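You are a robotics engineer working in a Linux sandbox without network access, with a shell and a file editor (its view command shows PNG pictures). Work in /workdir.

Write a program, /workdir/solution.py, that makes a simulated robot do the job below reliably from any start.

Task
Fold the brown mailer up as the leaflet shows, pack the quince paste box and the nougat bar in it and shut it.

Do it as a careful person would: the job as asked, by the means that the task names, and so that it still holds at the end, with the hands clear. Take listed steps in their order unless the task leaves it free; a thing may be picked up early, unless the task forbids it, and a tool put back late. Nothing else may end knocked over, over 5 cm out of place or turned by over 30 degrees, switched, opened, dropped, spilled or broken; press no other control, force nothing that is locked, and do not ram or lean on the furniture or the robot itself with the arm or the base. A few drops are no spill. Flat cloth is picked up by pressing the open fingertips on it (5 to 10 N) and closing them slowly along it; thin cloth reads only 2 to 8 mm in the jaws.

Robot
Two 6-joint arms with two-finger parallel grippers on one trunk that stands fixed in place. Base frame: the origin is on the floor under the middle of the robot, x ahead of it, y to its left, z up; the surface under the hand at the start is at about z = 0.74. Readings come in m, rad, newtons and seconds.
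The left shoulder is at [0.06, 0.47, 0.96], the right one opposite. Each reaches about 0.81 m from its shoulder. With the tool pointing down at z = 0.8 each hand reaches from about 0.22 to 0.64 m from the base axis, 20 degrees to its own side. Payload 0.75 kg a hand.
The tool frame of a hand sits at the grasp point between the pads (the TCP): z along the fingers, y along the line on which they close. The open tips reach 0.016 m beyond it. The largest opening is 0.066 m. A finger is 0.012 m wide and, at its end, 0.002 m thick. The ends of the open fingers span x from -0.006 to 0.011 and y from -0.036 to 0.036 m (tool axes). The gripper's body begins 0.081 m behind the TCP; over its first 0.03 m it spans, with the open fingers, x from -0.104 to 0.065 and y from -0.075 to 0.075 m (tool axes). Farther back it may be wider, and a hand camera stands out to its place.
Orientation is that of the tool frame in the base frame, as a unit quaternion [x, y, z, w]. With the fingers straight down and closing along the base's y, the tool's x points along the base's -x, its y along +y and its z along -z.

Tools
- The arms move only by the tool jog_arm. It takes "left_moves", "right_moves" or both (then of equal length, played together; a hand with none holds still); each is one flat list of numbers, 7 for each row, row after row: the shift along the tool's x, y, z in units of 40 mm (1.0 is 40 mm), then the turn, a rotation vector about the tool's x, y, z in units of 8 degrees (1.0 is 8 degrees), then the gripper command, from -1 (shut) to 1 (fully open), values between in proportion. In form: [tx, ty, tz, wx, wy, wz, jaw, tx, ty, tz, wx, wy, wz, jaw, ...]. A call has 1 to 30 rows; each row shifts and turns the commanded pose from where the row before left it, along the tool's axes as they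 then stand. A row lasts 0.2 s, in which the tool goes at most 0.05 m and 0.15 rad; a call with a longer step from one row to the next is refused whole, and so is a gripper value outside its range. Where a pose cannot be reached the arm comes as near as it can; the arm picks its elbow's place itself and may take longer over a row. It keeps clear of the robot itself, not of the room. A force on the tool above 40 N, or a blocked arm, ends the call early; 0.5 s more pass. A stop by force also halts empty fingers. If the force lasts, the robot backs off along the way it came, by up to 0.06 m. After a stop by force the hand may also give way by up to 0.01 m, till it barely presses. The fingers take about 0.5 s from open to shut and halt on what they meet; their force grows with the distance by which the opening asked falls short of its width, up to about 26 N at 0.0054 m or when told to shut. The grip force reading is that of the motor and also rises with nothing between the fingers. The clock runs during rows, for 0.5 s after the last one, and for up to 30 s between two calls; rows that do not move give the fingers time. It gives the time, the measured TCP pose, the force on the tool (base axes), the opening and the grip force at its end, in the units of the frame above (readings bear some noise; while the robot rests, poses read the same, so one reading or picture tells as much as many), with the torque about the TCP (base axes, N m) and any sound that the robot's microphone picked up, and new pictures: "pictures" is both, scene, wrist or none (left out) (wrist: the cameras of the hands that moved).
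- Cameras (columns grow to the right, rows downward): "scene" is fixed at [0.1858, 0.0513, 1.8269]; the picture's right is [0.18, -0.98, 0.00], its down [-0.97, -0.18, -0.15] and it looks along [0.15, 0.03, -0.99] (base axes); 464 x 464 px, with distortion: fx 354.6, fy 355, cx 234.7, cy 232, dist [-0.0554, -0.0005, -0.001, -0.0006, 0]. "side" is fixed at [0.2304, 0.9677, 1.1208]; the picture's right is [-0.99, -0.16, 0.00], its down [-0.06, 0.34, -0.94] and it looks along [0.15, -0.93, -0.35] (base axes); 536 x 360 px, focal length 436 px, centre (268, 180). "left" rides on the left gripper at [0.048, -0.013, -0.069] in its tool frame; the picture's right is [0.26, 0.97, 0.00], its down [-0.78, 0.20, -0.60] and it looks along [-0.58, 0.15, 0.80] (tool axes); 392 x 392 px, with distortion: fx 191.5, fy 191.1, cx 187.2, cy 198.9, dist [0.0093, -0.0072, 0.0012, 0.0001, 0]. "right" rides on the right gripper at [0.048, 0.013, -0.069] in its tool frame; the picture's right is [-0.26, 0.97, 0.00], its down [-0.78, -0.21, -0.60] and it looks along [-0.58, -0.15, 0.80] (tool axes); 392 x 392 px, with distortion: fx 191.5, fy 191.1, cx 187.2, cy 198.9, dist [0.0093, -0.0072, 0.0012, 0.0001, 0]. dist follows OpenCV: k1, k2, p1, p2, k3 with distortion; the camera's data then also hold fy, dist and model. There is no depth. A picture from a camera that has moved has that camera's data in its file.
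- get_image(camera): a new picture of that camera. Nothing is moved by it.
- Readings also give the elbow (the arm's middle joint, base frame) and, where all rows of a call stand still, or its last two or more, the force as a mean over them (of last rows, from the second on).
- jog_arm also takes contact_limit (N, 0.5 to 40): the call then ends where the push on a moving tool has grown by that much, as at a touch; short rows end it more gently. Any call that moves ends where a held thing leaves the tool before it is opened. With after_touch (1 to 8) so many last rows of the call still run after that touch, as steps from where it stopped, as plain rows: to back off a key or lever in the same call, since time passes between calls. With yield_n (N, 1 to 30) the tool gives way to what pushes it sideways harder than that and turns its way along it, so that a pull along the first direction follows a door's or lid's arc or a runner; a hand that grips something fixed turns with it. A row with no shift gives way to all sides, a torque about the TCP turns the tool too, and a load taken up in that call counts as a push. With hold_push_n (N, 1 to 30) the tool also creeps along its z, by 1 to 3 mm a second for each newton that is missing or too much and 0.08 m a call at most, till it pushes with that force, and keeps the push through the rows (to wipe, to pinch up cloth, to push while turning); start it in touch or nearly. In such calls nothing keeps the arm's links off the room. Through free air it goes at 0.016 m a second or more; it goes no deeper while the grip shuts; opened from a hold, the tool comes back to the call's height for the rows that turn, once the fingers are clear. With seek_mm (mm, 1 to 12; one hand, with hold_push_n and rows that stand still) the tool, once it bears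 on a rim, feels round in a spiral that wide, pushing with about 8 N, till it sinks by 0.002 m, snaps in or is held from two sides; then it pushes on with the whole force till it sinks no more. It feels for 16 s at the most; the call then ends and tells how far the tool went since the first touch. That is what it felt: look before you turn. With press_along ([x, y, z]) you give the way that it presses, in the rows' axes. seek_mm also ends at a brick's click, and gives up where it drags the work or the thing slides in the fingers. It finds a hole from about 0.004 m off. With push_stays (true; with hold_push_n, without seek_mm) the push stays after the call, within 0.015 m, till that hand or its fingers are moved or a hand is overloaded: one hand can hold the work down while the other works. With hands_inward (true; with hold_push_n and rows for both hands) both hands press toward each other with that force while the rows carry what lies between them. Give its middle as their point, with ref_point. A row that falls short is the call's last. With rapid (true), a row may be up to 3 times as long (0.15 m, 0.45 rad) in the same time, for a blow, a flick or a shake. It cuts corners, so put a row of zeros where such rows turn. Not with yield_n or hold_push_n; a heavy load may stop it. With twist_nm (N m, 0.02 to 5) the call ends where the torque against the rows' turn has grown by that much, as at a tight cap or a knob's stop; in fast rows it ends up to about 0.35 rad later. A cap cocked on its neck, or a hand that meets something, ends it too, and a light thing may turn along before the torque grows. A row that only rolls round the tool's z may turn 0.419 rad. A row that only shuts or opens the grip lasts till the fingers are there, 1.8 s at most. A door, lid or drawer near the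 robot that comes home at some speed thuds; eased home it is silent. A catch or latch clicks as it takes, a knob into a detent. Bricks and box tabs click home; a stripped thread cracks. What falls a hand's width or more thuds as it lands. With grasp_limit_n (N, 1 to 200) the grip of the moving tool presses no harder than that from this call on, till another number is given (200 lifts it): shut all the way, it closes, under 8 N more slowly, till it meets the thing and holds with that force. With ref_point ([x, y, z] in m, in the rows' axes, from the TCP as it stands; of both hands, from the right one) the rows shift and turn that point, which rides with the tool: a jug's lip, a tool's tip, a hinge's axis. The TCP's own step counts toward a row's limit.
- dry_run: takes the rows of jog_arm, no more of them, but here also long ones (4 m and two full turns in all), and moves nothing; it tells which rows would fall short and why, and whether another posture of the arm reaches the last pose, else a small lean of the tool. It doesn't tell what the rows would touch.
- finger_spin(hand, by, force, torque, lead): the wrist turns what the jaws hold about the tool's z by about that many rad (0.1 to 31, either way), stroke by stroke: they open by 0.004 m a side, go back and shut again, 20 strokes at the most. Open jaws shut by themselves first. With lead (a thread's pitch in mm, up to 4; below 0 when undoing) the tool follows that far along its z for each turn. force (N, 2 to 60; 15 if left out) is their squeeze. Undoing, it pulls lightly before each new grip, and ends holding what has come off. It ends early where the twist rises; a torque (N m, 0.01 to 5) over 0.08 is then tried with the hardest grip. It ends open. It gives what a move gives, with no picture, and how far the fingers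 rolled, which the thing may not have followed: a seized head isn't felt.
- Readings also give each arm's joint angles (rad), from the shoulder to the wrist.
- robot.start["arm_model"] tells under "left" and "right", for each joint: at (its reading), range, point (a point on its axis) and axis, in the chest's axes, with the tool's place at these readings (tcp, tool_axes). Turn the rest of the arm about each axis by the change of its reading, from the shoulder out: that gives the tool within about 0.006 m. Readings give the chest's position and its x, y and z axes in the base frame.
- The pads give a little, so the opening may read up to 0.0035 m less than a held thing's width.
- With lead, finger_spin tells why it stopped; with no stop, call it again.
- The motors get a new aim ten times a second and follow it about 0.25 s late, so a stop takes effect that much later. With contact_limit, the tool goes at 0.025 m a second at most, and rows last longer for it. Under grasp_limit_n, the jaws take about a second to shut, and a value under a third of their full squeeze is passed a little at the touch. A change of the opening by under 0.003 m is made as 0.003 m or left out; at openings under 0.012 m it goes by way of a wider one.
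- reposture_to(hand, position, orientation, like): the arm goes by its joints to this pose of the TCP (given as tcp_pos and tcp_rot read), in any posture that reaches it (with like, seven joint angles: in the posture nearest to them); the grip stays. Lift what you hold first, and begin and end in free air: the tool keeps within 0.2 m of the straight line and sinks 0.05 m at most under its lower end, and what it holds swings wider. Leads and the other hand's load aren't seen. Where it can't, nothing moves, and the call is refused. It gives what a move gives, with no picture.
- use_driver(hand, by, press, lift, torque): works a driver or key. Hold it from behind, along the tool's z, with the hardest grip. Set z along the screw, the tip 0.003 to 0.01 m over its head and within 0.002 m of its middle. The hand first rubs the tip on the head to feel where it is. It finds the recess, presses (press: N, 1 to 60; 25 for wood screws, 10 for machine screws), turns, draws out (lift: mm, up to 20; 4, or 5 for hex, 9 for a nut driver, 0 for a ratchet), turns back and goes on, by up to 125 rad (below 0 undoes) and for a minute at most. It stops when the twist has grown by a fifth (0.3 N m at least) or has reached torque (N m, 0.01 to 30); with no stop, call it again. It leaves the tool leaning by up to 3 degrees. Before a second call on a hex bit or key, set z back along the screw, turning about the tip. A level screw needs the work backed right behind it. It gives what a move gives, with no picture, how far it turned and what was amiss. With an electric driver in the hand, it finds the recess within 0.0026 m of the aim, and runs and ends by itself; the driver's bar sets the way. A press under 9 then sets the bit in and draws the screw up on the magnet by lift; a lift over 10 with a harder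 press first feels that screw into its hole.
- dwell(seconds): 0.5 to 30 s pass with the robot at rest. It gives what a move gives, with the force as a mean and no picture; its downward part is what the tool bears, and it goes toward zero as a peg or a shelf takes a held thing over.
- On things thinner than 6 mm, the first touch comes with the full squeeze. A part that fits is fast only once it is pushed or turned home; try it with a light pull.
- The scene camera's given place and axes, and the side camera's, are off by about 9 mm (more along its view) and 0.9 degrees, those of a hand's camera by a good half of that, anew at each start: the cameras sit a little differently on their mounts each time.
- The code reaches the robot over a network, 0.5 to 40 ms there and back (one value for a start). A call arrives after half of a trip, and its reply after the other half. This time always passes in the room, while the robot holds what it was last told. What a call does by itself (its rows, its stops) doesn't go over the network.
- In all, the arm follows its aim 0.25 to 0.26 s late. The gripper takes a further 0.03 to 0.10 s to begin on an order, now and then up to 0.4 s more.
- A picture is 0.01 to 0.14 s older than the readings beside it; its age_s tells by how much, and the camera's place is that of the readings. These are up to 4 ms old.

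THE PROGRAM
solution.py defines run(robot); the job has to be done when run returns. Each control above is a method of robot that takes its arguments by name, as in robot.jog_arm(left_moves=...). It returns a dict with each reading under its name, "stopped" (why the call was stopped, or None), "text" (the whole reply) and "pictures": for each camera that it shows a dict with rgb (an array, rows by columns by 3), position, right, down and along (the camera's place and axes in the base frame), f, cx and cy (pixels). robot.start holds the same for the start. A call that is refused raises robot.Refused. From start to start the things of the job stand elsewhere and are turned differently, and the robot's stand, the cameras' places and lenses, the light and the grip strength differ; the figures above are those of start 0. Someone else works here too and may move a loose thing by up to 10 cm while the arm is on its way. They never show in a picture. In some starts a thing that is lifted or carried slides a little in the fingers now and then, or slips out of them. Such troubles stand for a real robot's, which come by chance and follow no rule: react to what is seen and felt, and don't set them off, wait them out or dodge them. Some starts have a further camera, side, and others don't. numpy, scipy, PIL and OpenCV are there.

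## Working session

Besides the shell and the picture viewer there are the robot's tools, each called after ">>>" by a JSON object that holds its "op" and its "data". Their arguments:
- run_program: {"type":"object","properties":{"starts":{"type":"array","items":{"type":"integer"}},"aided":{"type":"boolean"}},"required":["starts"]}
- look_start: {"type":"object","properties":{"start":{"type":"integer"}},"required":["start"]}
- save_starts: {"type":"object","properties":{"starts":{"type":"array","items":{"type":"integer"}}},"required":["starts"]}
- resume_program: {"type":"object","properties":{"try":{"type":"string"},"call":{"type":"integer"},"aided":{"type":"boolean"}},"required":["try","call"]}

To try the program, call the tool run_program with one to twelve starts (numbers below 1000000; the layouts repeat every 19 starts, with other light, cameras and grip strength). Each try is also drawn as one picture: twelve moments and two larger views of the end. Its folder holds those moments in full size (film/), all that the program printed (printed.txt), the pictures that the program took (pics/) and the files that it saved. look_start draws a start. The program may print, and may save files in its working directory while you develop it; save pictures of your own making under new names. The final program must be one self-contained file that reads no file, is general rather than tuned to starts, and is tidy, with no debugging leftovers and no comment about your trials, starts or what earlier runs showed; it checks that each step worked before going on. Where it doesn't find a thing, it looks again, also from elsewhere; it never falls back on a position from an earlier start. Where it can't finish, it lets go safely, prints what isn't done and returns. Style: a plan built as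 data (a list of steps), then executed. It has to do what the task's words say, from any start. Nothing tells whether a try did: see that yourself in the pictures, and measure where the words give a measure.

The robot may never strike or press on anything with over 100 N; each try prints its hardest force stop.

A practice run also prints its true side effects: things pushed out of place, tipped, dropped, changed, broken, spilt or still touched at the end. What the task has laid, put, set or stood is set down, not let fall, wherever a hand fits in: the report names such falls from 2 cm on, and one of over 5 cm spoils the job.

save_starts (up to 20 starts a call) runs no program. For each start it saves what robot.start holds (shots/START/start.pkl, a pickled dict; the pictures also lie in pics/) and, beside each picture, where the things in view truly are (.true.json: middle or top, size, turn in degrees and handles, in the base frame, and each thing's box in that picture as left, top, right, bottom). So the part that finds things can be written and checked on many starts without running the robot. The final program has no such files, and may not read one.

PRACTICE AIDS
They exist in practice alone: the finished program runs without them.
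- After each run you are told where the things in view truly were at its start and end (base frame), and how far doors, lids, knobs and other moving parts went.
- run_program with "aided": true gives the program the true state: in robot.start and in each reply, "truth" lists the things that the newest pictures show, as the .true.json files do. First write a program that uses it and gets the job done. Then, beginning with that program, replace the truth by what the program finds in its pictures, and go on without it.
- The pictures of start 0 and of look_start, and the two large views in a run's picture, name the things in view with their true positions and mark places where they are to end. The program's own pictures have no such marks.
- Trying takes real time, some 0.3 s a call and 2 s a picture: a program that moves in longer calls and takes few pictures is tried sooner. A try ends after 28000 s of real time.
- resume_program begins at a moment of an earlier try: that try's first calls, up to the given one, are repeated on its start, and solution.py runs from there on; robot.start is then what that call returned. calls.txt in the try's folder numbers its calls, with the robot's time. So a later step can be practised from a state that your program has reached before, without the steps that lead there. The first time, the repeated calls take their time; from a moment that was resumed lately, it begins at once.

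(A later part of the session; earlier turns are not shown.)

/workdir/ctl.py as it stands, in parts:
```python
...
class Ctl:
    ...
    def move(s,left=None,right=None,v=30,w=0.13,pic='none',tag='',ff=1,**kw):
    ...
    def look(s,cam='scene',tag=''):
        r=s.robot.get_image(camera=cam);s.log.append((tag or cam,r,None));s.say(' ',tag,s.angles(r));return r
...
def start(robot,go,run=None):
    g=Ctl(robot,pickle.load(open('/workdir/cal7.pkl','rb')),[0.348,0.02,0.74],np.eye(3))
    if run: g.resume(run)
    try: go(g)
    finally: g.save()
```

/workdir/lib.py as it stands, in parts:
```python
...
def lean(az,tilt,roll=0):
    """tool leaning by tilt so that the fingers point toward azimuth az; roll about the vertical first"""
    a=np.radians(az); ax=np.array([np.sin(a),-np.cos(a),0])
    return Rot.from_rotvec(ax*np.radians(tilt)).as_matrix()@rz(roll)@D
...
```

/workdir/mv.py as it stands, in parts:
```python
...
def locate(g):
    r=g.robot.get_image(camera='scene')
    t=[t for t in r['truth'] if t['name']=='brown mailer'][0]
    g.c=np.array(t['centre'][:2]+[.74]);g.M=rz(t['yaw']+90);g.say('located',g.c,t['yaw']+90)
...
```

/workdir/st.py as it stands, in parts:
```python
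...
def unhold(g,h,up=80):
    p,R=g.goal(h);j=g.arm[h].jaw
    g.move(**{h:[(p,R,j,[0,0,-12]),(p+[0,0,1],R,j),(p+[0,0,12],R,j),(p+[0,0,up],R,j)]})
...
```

```bash
cd /workdir && cat runs/037_start7/out.txt | sed 's/LLW=[0-9]*//; s/ t0//; s/RBE=[0-9]* RFE=[0-9]*//' | cut -c1-250
```

```text
331 resumed after sq (90, 92, 72) L[32, 81, 31] e[0.6, 0.4, -0.0] F[-5, 2, 2] R[33, -50, 3] e[-1.1, 0.1, 0.7] F[2, -2, 30] | M[33, -4, 0] y1 BW=84 FW=84 LBE=89 LFE=89 LIW=75  LOW=89 LWT=89 
located [0.381 0.016 0.74 ] 1.0
332 w25 z28 F0 L[0, 82, 29] e[0.0, -1.0, 1.2] F[-5, 5, 1] | M[0, 0, 0] y1 BW=84 FW=84 LFE=89 LIW=68  LOW=89 LWT=89 
   width 0.0248 0.5
333 w29 z12 F0 L[2, 79, 13] e[2.1, -1.6, 1.0] F[-3, 5, 3] | M[0, 0, 0] y1 BW=84 FW=84 LFE=89 LIW=69  LOW=89 LWT=90 
   width 0.0294 1.5
335 w25 z12 F0 L[3, 83, 13] e[2.6, 0.2, 1.3] F[5, -6, -3] | M[0, 0, 0] y1 BW=84 FW=84 LFE=89 LIW=86  LOW=89 LWT=79 
   width 0.0248 0.8
336 w22 z12 F0 L[2, 83, 13] e[2.4, -0.7, 1.5] F[7, -8, -3] | M[0, 0, 0] y1 BW=84 FW=84 LFE=89 LIW=86  LOW=89 LWT=81 
   width 0.022 0.7
337 w19 z12 F0 L[2, 84, 14] e[2.3, -1.9, 1.7] F[4, -6, 0] | M[0, 0, 0] y1 BW=84 FW=84 LFE=89 LIW=87  LOW=89 LWT=81 
   width 0.0199 3.5
338 w16 z12 F0 L[3, 88, 14] e[2.6, 0.8, 2.4] F[-2, 8, 6] | M[0, 0, 0] y1 BW=84 FW=84 LFE=91 LIW=112  LOW=90 LWT=68 
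   width 0.0095 15.7
338 w13 z12 F0 L[3, 88, 14] e[2.8, -0.6, 1.6] F[5, -7, -3] | M[0, 0, 0] y1 BW=84 FW=84 LFE=90 LIW=108  LOW=90 LWT=70 
   width 0.0129 0.4
340 w10 z12 F0 L[3, 88, 14] e[2.7, -2.2, 1.7] F[5, -6, 0] | M[0, 0, 0] y1 BW=84 FW=84 LFE=90 LIW=109  LOW=90 LWT=70 
   width 0.0105 2.1
340 w6 z12 F0 L[2, 88, 14] e[2.4, -3.6, 1.5] F[8, -10, 0] | M[0, 0, 0] y1 BW=84 FW=84 LFE=90 LIW=110  LOW=90 LWT=70 
   width 0.0084 16.7
341 w0 z12 F0 L[1, 89, 14] e[1.2, -6.0, 1.6] F[8, -13, 0] | M[-1, 1, 0] y1 BW=84 FW=84 LFE=90 LIW=110  LOW=90 LWT=70 
   width 0.0084 17.7
342 w0 z10 F-10 L[1, 89, 13] e[1.4, -5.8, 3.3] F[5, -8, 14] | M[-1, 1, 0] y1 BW=84 FW=84 LFE=90 LIW=109  LOW=90 LWT=71 
   width 0.0088 17.3
343 w0 z8 F-22 L[1, 89, 13] e[1.4, -5.8, 4.8] F[6, -10, 21] | M[-1, 1, 0] y1 BW=84 FW=84 LFE=90 LIW=103  LOW=90 LWT=77 
   width 0.0088 17.7
344 open L[-3, 97, 2] e[-2.9, 8.1, -108.3] F[-2, 2, 7] STOP stopped in row 2 (left hand): the force on the tool passed its limit at 40 N (the readings are from  stops so far: 1, the hardest at 40 N stopped in row 2 (left hand): the force on the tool 
```

```bash
cd /workdir
tail -3 runs/037_start7/calls.txt
cat > solution.py <<'E'
import sys; sys.path.insert(0,'/workdir')
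from st import *
def run(robot): start(robot,go,'037_start7')
def go(g):
    locate(g)
    g.move(left=[([0,89,14],D,-1)]*2+[([0,89,14],D,0)]*3+[([0,89,110],D,0)],v=15,tag='open',pic='wrist')
    g.r=g.robot.dwell(seconds=5);g.look('left')
    R=lean(0,0,90)
    g.move(left=[([0,88,110],R,.8),([0,88,75],R,.8)],tag='over',pic='wrist')
    for F in(0,8,16,22,28,14,0):
        g.move(left=[([0,88,66],R,.8,[0,0,-F])]*2,v=4,tag=f'press {F}',pic='wrist')
    g.move(left=[([0,88,130],R,.8)],tag='up',pic='wrist')
    g.r=g.robot.dwell(seconds=15);g.look('left')
    unhold(g,'right',120);locate(g)
E
```

```text
161 342.3 s jog_arm
162 343.3 s jog_arm
163 344.1 s jog_arm
```

```bash
cd /workdir && cat solution.py && ls runs | tail -5
```

```text
import sys; sys.path.insert(0,'/workdir')
from st import *
def run(robot): start(robot,go,'037_start7')
def go(g):
    locate(g)
    g.move(left=[([0,89,14],D,-1)]*2+[([0,89,14],D,0)]*3+[([0,89,110],D,0)],v=15,tag='open',pic='wrist')
    g.r=g.robot.dwell(seconds=5);g.look('left')
    R=lean(0,0,90)
    g.move(left=[([0,88,110],R,.8),([0,88,75],R,.8)],tag='over',pic='wrist')
    for F in(0,8,16,22,28,14,0):
        g.move(left=[([0,88,66],R,.8,[0,0,-F])]*2,v=4,tag=f'press {F}',pic='wrist')
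    g.move(left=[([0,88,130],R,.8)],tag='up',pic='wrist')
    g.r=g.robot.dwell(seconds=15);g.look('left')
    unhold(g,'right',120);locate(g)
033_start7
034_start7
035_start7
036_start7
037_start7
```

```bash
cd /workdir && cat ctl.py && cat mv.py && cat lib.py
```

```text
import numpy as np, pickle, kin
from scipy.spatial.transform import Rotation as Rot
from lib import rx,ry,rz,lean,D
TIP=np.array([0.0035,0,0.0137])
SAG=np.radians([0,-.181,-.116,-.5,-.3,0]);DRAG=np.radians([.17,.45,.52,.22,.285,.22]);DRAGG=np.radians([0,.103,0,0,0,0])
def gravity(pts,ax,R):
    S,E,W=pts[0],pts[2],pts[4];out=np.zeros(6)
    for m,p,k in((7.84,(S+E)/2,2),(7.84,(E+W)/2,4),(8.82,W+R[:,2]*.09-R[:,0]*.01,6)): out[:k]-=m*np.cross(ax[:k],p-pts[:k])[:,2]
    return out
K=np.array([185,280,240,100,120,60.])
class Arm:
    def __init__(s,h,r,x):
        s.h=h;s.x=x;s.read(r);s.qc=s.q.copy();s.qd=s.q.copy();s.dir=np.zeros(6);s.jaw=1. if s.width>0.06 else -1.;s.goal=s.true()
        s.cmd=kin.fk(h,s.q);s.push=np.zeros(3)
    def read(s,r):
        s.q=kin.ik(s.h,r[s.h+'_tcp_pos'],Rot.from_quat(r[s.h+'_tcp_rot']).as_matrix(),r[s.h+'_joint angles'][5]<0)
        if s.q is None: s.q=kin.q6(r[s.h+'_joint angles'])
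        s.width=r[s.h+'_grip_width'];s.F=np.array(r[s.h+'_contact_force'])
    def base(s): return np.array([.06,.47*kin.SG[s.h],.8]),Rot.from_rotvec(s.x[15:18]).as_matrix()
    def true(s,q=None):
        t,R=kin.fk(s.h,(s.q if q is None else q)+s.x[6:12]);S,B=s.base();R=B@R
        return S+B@(t-S)+s.x[12:15]+R@TIP,R
    def solve(s,p,R):
        S,B=s.base();q=kin.ik(s.h,S+B.T@(p-R@TIP-s.x[12:15]-S),B.T@R)
        if q is None or kin.margin(q-s.x[6:12])<0.01: raise ValueError(f'{s.h} cannot reach {p} {q}')
        return q-s.x[6:12]
    def rows(s,wps,v,w,ff=1):
        out=[];p0,R0=s.goal
        for wp in wps:
            p1,R1=wp[:2];jaw=wp[2] if len(wp)>2 and wp[2] is not None else s.jaw
            F1=wp[3] if len(wp)>3 else np.zeros(3)
            dr=Rot.from_matrix(R0.T@R1).as_rotvec()
            n=int(max(1,np.ceil(np.linalg.norm(p1-p0)/v-1e-6),np.ceil(np.linalg.norm(dr)/w-1e-6)))
            for i in range(1,n+1):
                q=s.solve(p0+(p1-p0)*i/n,R0@Rot.from_rotvec(dr*i/n).as_matrix())
                s.dir=np.clip(s.dir+(q-s.qd)/np.radians(0.1),-1,1);s.qd=q
                pts,ax,t,R=kin.chain(s.h,q);tau=np.cross(ax,t+R@TIP-pts)@(s.push+(F1-s.push)*i/n)
                gr=gravity(pts,ax,R);out+=s.step(q+SAG*gr+ff*s.dir*(DRAG+DRAGG*abs(gr))+tau/K,jaw)
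            p0,R0=p1,R1;s.jaw=jaw;s.push=F1
        s.goal=(p0,R0);return out
    def step(s,qc,jaw):
        p,R=kin.fk(s.h,qc);p0,R0=s.cmd;dr=Rot.from_matrix(R0.T@R).as_rotvec();out=[]
        n=int(max(1,np.ceil(np.linalg.norm(p-p0)/0.049),np.ceil(np.linalg.norm(dr)/0.148)))
        for i in range(n):
            out.append([float(x) for x in [*(R0.T@(p-p0)/n/0.04),*(dr/n/np.radians(8)),jaw]]);R0=R0@Rot.from_rotvec(dr/n).as_matrix()
        s.cmd=(p,R);s.qc=qc;return out
class Ctl:
    def __init__(s,robot,cal,c,M):
        s.robot=robot;s.r=robot.start;s.c,s.M=np.array(c),M;s.log=[]
        s.arm={h:Arm(h,s.r,cal[h]) for h in kin.SG};s.out=open('out.txt','w')
    def W(s,wp): return (s.c+s.M@np.array(wp[0],float)/1000,s.M@wp[1],*wp[2:3],*[s.M@np.array(f,float) for f in wp[3:]])
    def at(s,h): p,R=s.arm[h].true();return (p-s.c)@s.M*1000,s.M.T@R
    def goal(s,h): p,R=s.arm[h].goal;return (p-s.c)@s.M*1000,s.M.T@R
    def sync(s,h,p=None,R=None):
        a=s.arm[h];a.goal=s.W((p,R)) if p is not None else a.true();q=a.solve(*a.goal);a.qd=q;a.qc=q;a.cmd=kin.fk(h,q)
        s.r=s.robot.reposture_to(hand=h,position=[float(x) for x in a.cmd[0]],orientation=[float(x) for x in Rot.from_matrix(a.cmd[1]).as_quat()],like=[float(x) for x in [*q[:2],0,*q[2:]]])
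        s.note('sync',[h])
    def move(s,left=None,right=None,v=30,w=0.13,pic='none',tag='',ff=1,**kw):
        rows={h:s.arm[h].rows([s.W(x) for x in wps],v/1000,w,ff) for h,wps in(('left',left),('right',right)) if wps}
        n=max(map(len,rows.values()))
        for h in rows: rows[h]+=[[0.]*6+[s.arm[h].jaw]]*(n-len(rows[h]))
        for i in range(0,n,30):
            s.r=s.robot.jog_arm(**{h+'_moves':sum(rows[h][i:i+30],[]) for h in rows},pictures=pic if i+30>=n else 'none',**kw)
            bad=s.r['stopped'] or 'out of reach' in s.r['text']
            if bad: break
        s.note(tag,list(rows))
        if bad:
            for h in rows: a=s.arm[h];a.goal=a.true();a.qd=a.qc=a.q.copy();a.cmd=kin.fk(h,a.q)
            if not kw: raise RuntimeError('stopped')
        return s.r
    def look(s,cam='scene',tag=''):
        r=s.robot.get_image(camera=cam);s.log.append((tag or cam,r,None));s.say(' ',tag,s.angles(r));return r
    def say(s,*a): print(*a,file=s.out,flush=True)
    def note(s,tag,hands):
        for a in s.arm.values(): a.read(s.r)
        s.log.append((tag,s.r,{h:dict(a.__dict__) for h,a in s.arm.items()}))
        t=f"{s.r['clock']:.0f} {tag}"
        for h in hands:
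            p=s.at(h)[0];t+=f" {h[0].upper()}{np.round(p,0).astype(int).tolist()} e{np.round(p-s.goal(h)[0],1).tolist()} F{np.round(s.arm[h].F).astype(int).tolist()}"
        if s.r['stopped']: t+=' STOP '+str(s.r['stopped'])[:100]
        ex=[l[:150] for l in s.r['text'].split('\n') if not l.startswith(('left','right','chest','clock','truth'))]
        s.say(t,*ex,'|',s.angles(s.r))
    def angles(s,r):
        o=[];m=''
        for t in r.get('truth',[]):
            n=t['name']
            if n=='brown mailer':
                d=np.round((np.array(t['centre'])-s.c)*1000-[0,0,1]).astype(int);m=f"M{d.tolist()} y{t['yaw']+90:.0f} t{t['tilt']}"
                if abs(d).max()==0 and t['yaw']==-90 and t['tilt']==0: m='M0'
            elif 'now' in t and abs(t['now'])>0.9: o.append(''.join(w[0] for w in n.split()[2:]).upper()+f"={t['now']:.0f}")
        return m+' '+' '.join(sorted(o))
    def save(s): pickle.dump(s.log,open('log.pkl','wb'))
    def resume(s,run):
        L=pickle.load(open(f'/workdir/runs/{run}/log.pkl','rb'))
        e=[x for x in L if x[2] and x[1]['clock']<=s.r['clock']+0.051][-1]
        for h in s.arm: s.arm[h].__dict__.update(e[2][h])
        s.note('resumed after '+e[0],list(s.arm))
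def fin(p,R,side,jaw=1,F=(0,0,0)): return (np.array(p,float)-R[:,1]*side*16.5*(jaw+1),R,jaw,F)
def start(robot,go,run=None):
    g=Ctl(robot,pickle.load(open('/workdir/cal7.pkl','rb')),[0.348,0.02,0.74],np.eye(3))
    if run: g.resume(run)
    try: go(g)
    finally: g.save()
from ctl import *
from geo import on,frame,mirror,check,draw
def toolR(z,y):
    z=np.array(z,float);z/=np.linalg.norm(z);y=np.array(y,float);y-=z*(y@z);y/=np.linalg.norm(y);return np.c_[np.cross(y,z),y,z]
def locate(g):
    r=g.robot.get_image(camera='scene')
    t=[t for t in r['truth'] if t['name']=='brown mailer'][0]
    g.c=np.array(t['centre'][:2]+[.74]);g.M=rz(t['yaw']+90);g.say('located',g.c,t['yaw']+90)
def hold(g,h,p,R,jaw,N=18):
    p=np.array(p,float)
    g.move(**{h:[(p+[0,0,80],R,jaw),(p+[0,0,12],R,jaw)]})
    g.move(**{h:[(p+[0,0,2],R,jaw),(p+[0,0,2],R,jaw,[0,0,-N/2]),(p+[0,0,2],R,jaw,[0,0,-N])]},v=5,tag='hold')
def rad(u,a): a=np.radians(a);return np.array([u[0]*np.cos(a),u[1]*np.cos(a),np.sin(a)])
def pad(u,lam,cam=1):
    """tool with the closing axis along the outward direction u, fingers leaning inward; side = which finger is the outer one"""
    return toolR(-rad(u,90-lam),np.array([*u,0.])*cam)
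Z=np.array([0,0,1.])
def pry(g,sg,hinge,u,r,lam=12,N=10,top=38,cam=1,v=8,turn=0):
    h='left' if sg>0 else 'right';mv=lambda wps,**k:g.move(**{h:[mirror(w,sg) for w in wps]},**k)
    f=lambda p,F=(0,0,0),t=0:fin(p,pad(u,lam-t,cam),cam,1,F);o=np.array([*hinge,0.]);U=rad(u,0);e=o+U*r
    mv([f(e+U*10+Z*90),f(e+U*8+Z*12)])
    mv([f(e+U*5+Z*4),f(e+U*5,-2*Z),f(e+U*4-Z,-8*Z),f(e-Z,-4*Z-4*U),f(e-U-Z,-N*U-4*Z)]+[f(e-U-Z,-N*U-Z*k) for k in(13,26,26,13,5)],v=3,tag='in',pic='wrist')
    n=int(np.ceil(np.radians(top)*r/v))
    mv([f(o+rad(u,a)*(r-1),-rad(u,a)*N+rad(u,a+90)*1.5*a/top,turn*a/top) for a in np.linspace(0,top,n+1)[1:]],v=50,tag='lift')
    mv([f(o+rad(u,top)*(r+8),t=turn),f(e+U*15+Z*(r*np.sin(np.radians(top))+15))],v=15,tag='off',pic='wrist')
def stand(az,tilt,roll): return lean(az,tilt,roll)
KAP=0.048
def el(a): return np.sign(a)*min(abs(a),10+.42*abs(a))
def zforce(b,l,L,cap=14,b0=0):
    """force at the lid point L from its hinge that holds the chain at (b,l)"""
    r=63.3*np.array([np.cos(np.radians(b)),np.sin(np.radians(b))]);d=L*np.array([np.cos(np.radians(b+l)),np.sin(np.radians(b+l))])
    A=np.array([[-(r+d)[1],(r+d)[0]],[-d[1],d[0]]]);F=np.linalg.solve(A,[KAP*180*min(el(b),b-b0),KAP*164*el(l)])
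    F*=min(1,cap/np.linalg.norm(F));return np.array([F[0],0,F[1]])
def scoop(g,sg,hinge,u,r,lam=42,cam=1,depth=12):
    h='left' if sg>0 else 'right';mv=lambda wps,**k:g.move(**{h:[mirror(w,sg) for w in wps]},**k)
    A=pad(u,lam,cam);f=lambda p,F=(0,0,0):fin(p,A,cam,1,F);U=rad(u,0);Z=np.array([0,0,1.]);e=np.array([*hinge,0.])+U*r
    mv([f(e+U*16+Z*25),f(e+U*11+Z*6)],v=15)
    mv([f(e+U*6+Z*1.5),f(e-U*depth+Z*1.5)],v=5,tag='under',pic='wrist')
    return f
import numpy as np, json, pickle
from scipy.spatial.transform import Rotation as Rot
np.set_printoptions(precision=3,suppress=True,linewidth=160)
D=np.diag([-1.,1,-1])
def rx(a): return Rot.from_euler('x',a,degrees=True).as_matrix()
def ry(a): return Rot.from_euler('y',a,degrees=True).as_matrix()
def rz(a): return Rot.from_euler('z',a,degrees=True).as_matrix()
def lean(az,tilt,roll=0):
    """tool leaning by tilt so that the fingers point toward azimuth az; roll about the vertical first"""
    a=np.radians(az); ax=np.array([np.sin(a),-np.cos(a),0])
    return Rot.from_rotvec(ax*np.radians(tilt)).as_matrix()@rz(roll)@D
TIP=0.016
def tip(p,R): return np.array(p,float)-R[:,2]*TIP
class Rig:
    def __init__(s,robot,log=True):
        s.robot=robot; s.r=robot.start; s.log=[]; s.verbose=log
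        s.cmd={h:s.meas(h) for h in('left','right')}
        s.jaw={h:(1. if s.r[h+'_grip_width']>0.06 else -1.) for h in('left','right')}
    def meas(s,h): return np.array(s.r[h+'_tcp_pos']),Rot.from_quat(s.r[h+'_tcp_rot']).as_matrix()
    def rows(s,h,wps,v,w):
        p0,R0=s.cmd[h];jaw=s.jaw[h];out=[]
        for wp in wps:
            p1=np.array(wp[0],float);R1=wp[1]; jaw=wp[2] if len(wp)>2 and wp[2] is not None else jaw
            dr=Rot.from_matrix(R0.T@R1).as_rotvec()
            n=int(max(1,np.ceil(np.linalg.norm(p1-p0)/v-1e-6),np.ceil(np.linalg.norm(dr)/w-1e-6)))
            R=R0
            for i in range(n):
                out.append([float(x) for x in list(R.T@(p1-p0)/n/0.04)+list(dr/n/np.radians(8))+[jaw]])
                R=R@Rot.from_rotvec(dr/n).as_matrix()
            p0,R0=p1,R1
        return out,(p0,R0),jaw
    def move(s,left=None,right=None,v=0.04,w=0.13,pic='none',tag='',**kw):
        rows={}
        for h,wps in(('left',left),('right',right)):
            if wps: rows[h],s.cmd[h],s.jaw[h]=s.rows(h,wps,v,w)
        n=max(map(len,rows.values()))
        for h in rows: rows[h]+=[[0.]*6+[s.jaw[h]]]*(n-len(rows[h]))
        for i in range(0,n,30):
            s.r=s.robot.jog_arm(**{h+'_moves':sum(rows[h][i:i+30],[]) for h in rows},pictures=pic if i+30>=n else 'none',**kw)
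            if s.r['stopped']: break
        s.note(tag,list(rows))
        if s.r["stopped"] or "out of reach" in s.r["text"]:
            for h in rows: s.cmd[h]=s.meas(h)
        return s.r
    def sync(s,h,p,R):
        s.r=s.robot.reposture_to(hand=h,position=[float(x) for x in p],orientation=[float(x) for x in Rot.from_matrix(R).as_quat()])
        s.cmd[h]=(np.array(p,float),R); s.note('sync',[h])
    def note(s,tag,hands):
        s.log.append((tag,s.r,{h:s.cmd[h] for h in s.cmd}))
        if not s.verbose: return
        t=f"{s.r['clock']:.1f} {tag}"
        for h in hands:
            p,R=s.meas(h)
            t+=f" {h[0].upper()} tip{np.round((p+R[:,2]*TIP)*1000,1)} e{np.round((p-s.cmd[h][0])*1000,1)} F{s.r[h+'_contact_force']} w{s.r[h+'_grip_width']*1000:.1f}"
        if s.r['stopped']: t+=' STOP '+str(s.r['stopped'])[:100]
        ex=[l for l in s.r['text'].split('\n') if 'sound' in l or 'short' in l or 'hear' in l]
        print(t,*ex)
        if 'truth' in s.r and s.verbose>1: print('     ',s.angles())
    def angles(s):
        o=''
        for t in s.r['truth']:
            n=t['name']
            if n=='brown mailer': o=f"M{t['centre']} y{t['yaw']} t{t['tilt']} "+o
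            elif 'now' in t and abs(t['now'])>0.5: o+=' '+''.join(w[0] for w in n.split()[2:]).upper()+f"={t['now']:.0f}"
        return o
    def mailer(s):
        t=[t for t in s.r['truth'] if t['name']=='brown mailer'][0]
        return np.array(t['centre'][:2]+[0.74]),rz(t['yaw']+90)
    def save(s): pickle.dump(s.log,open('log.pkl','wb'))
```

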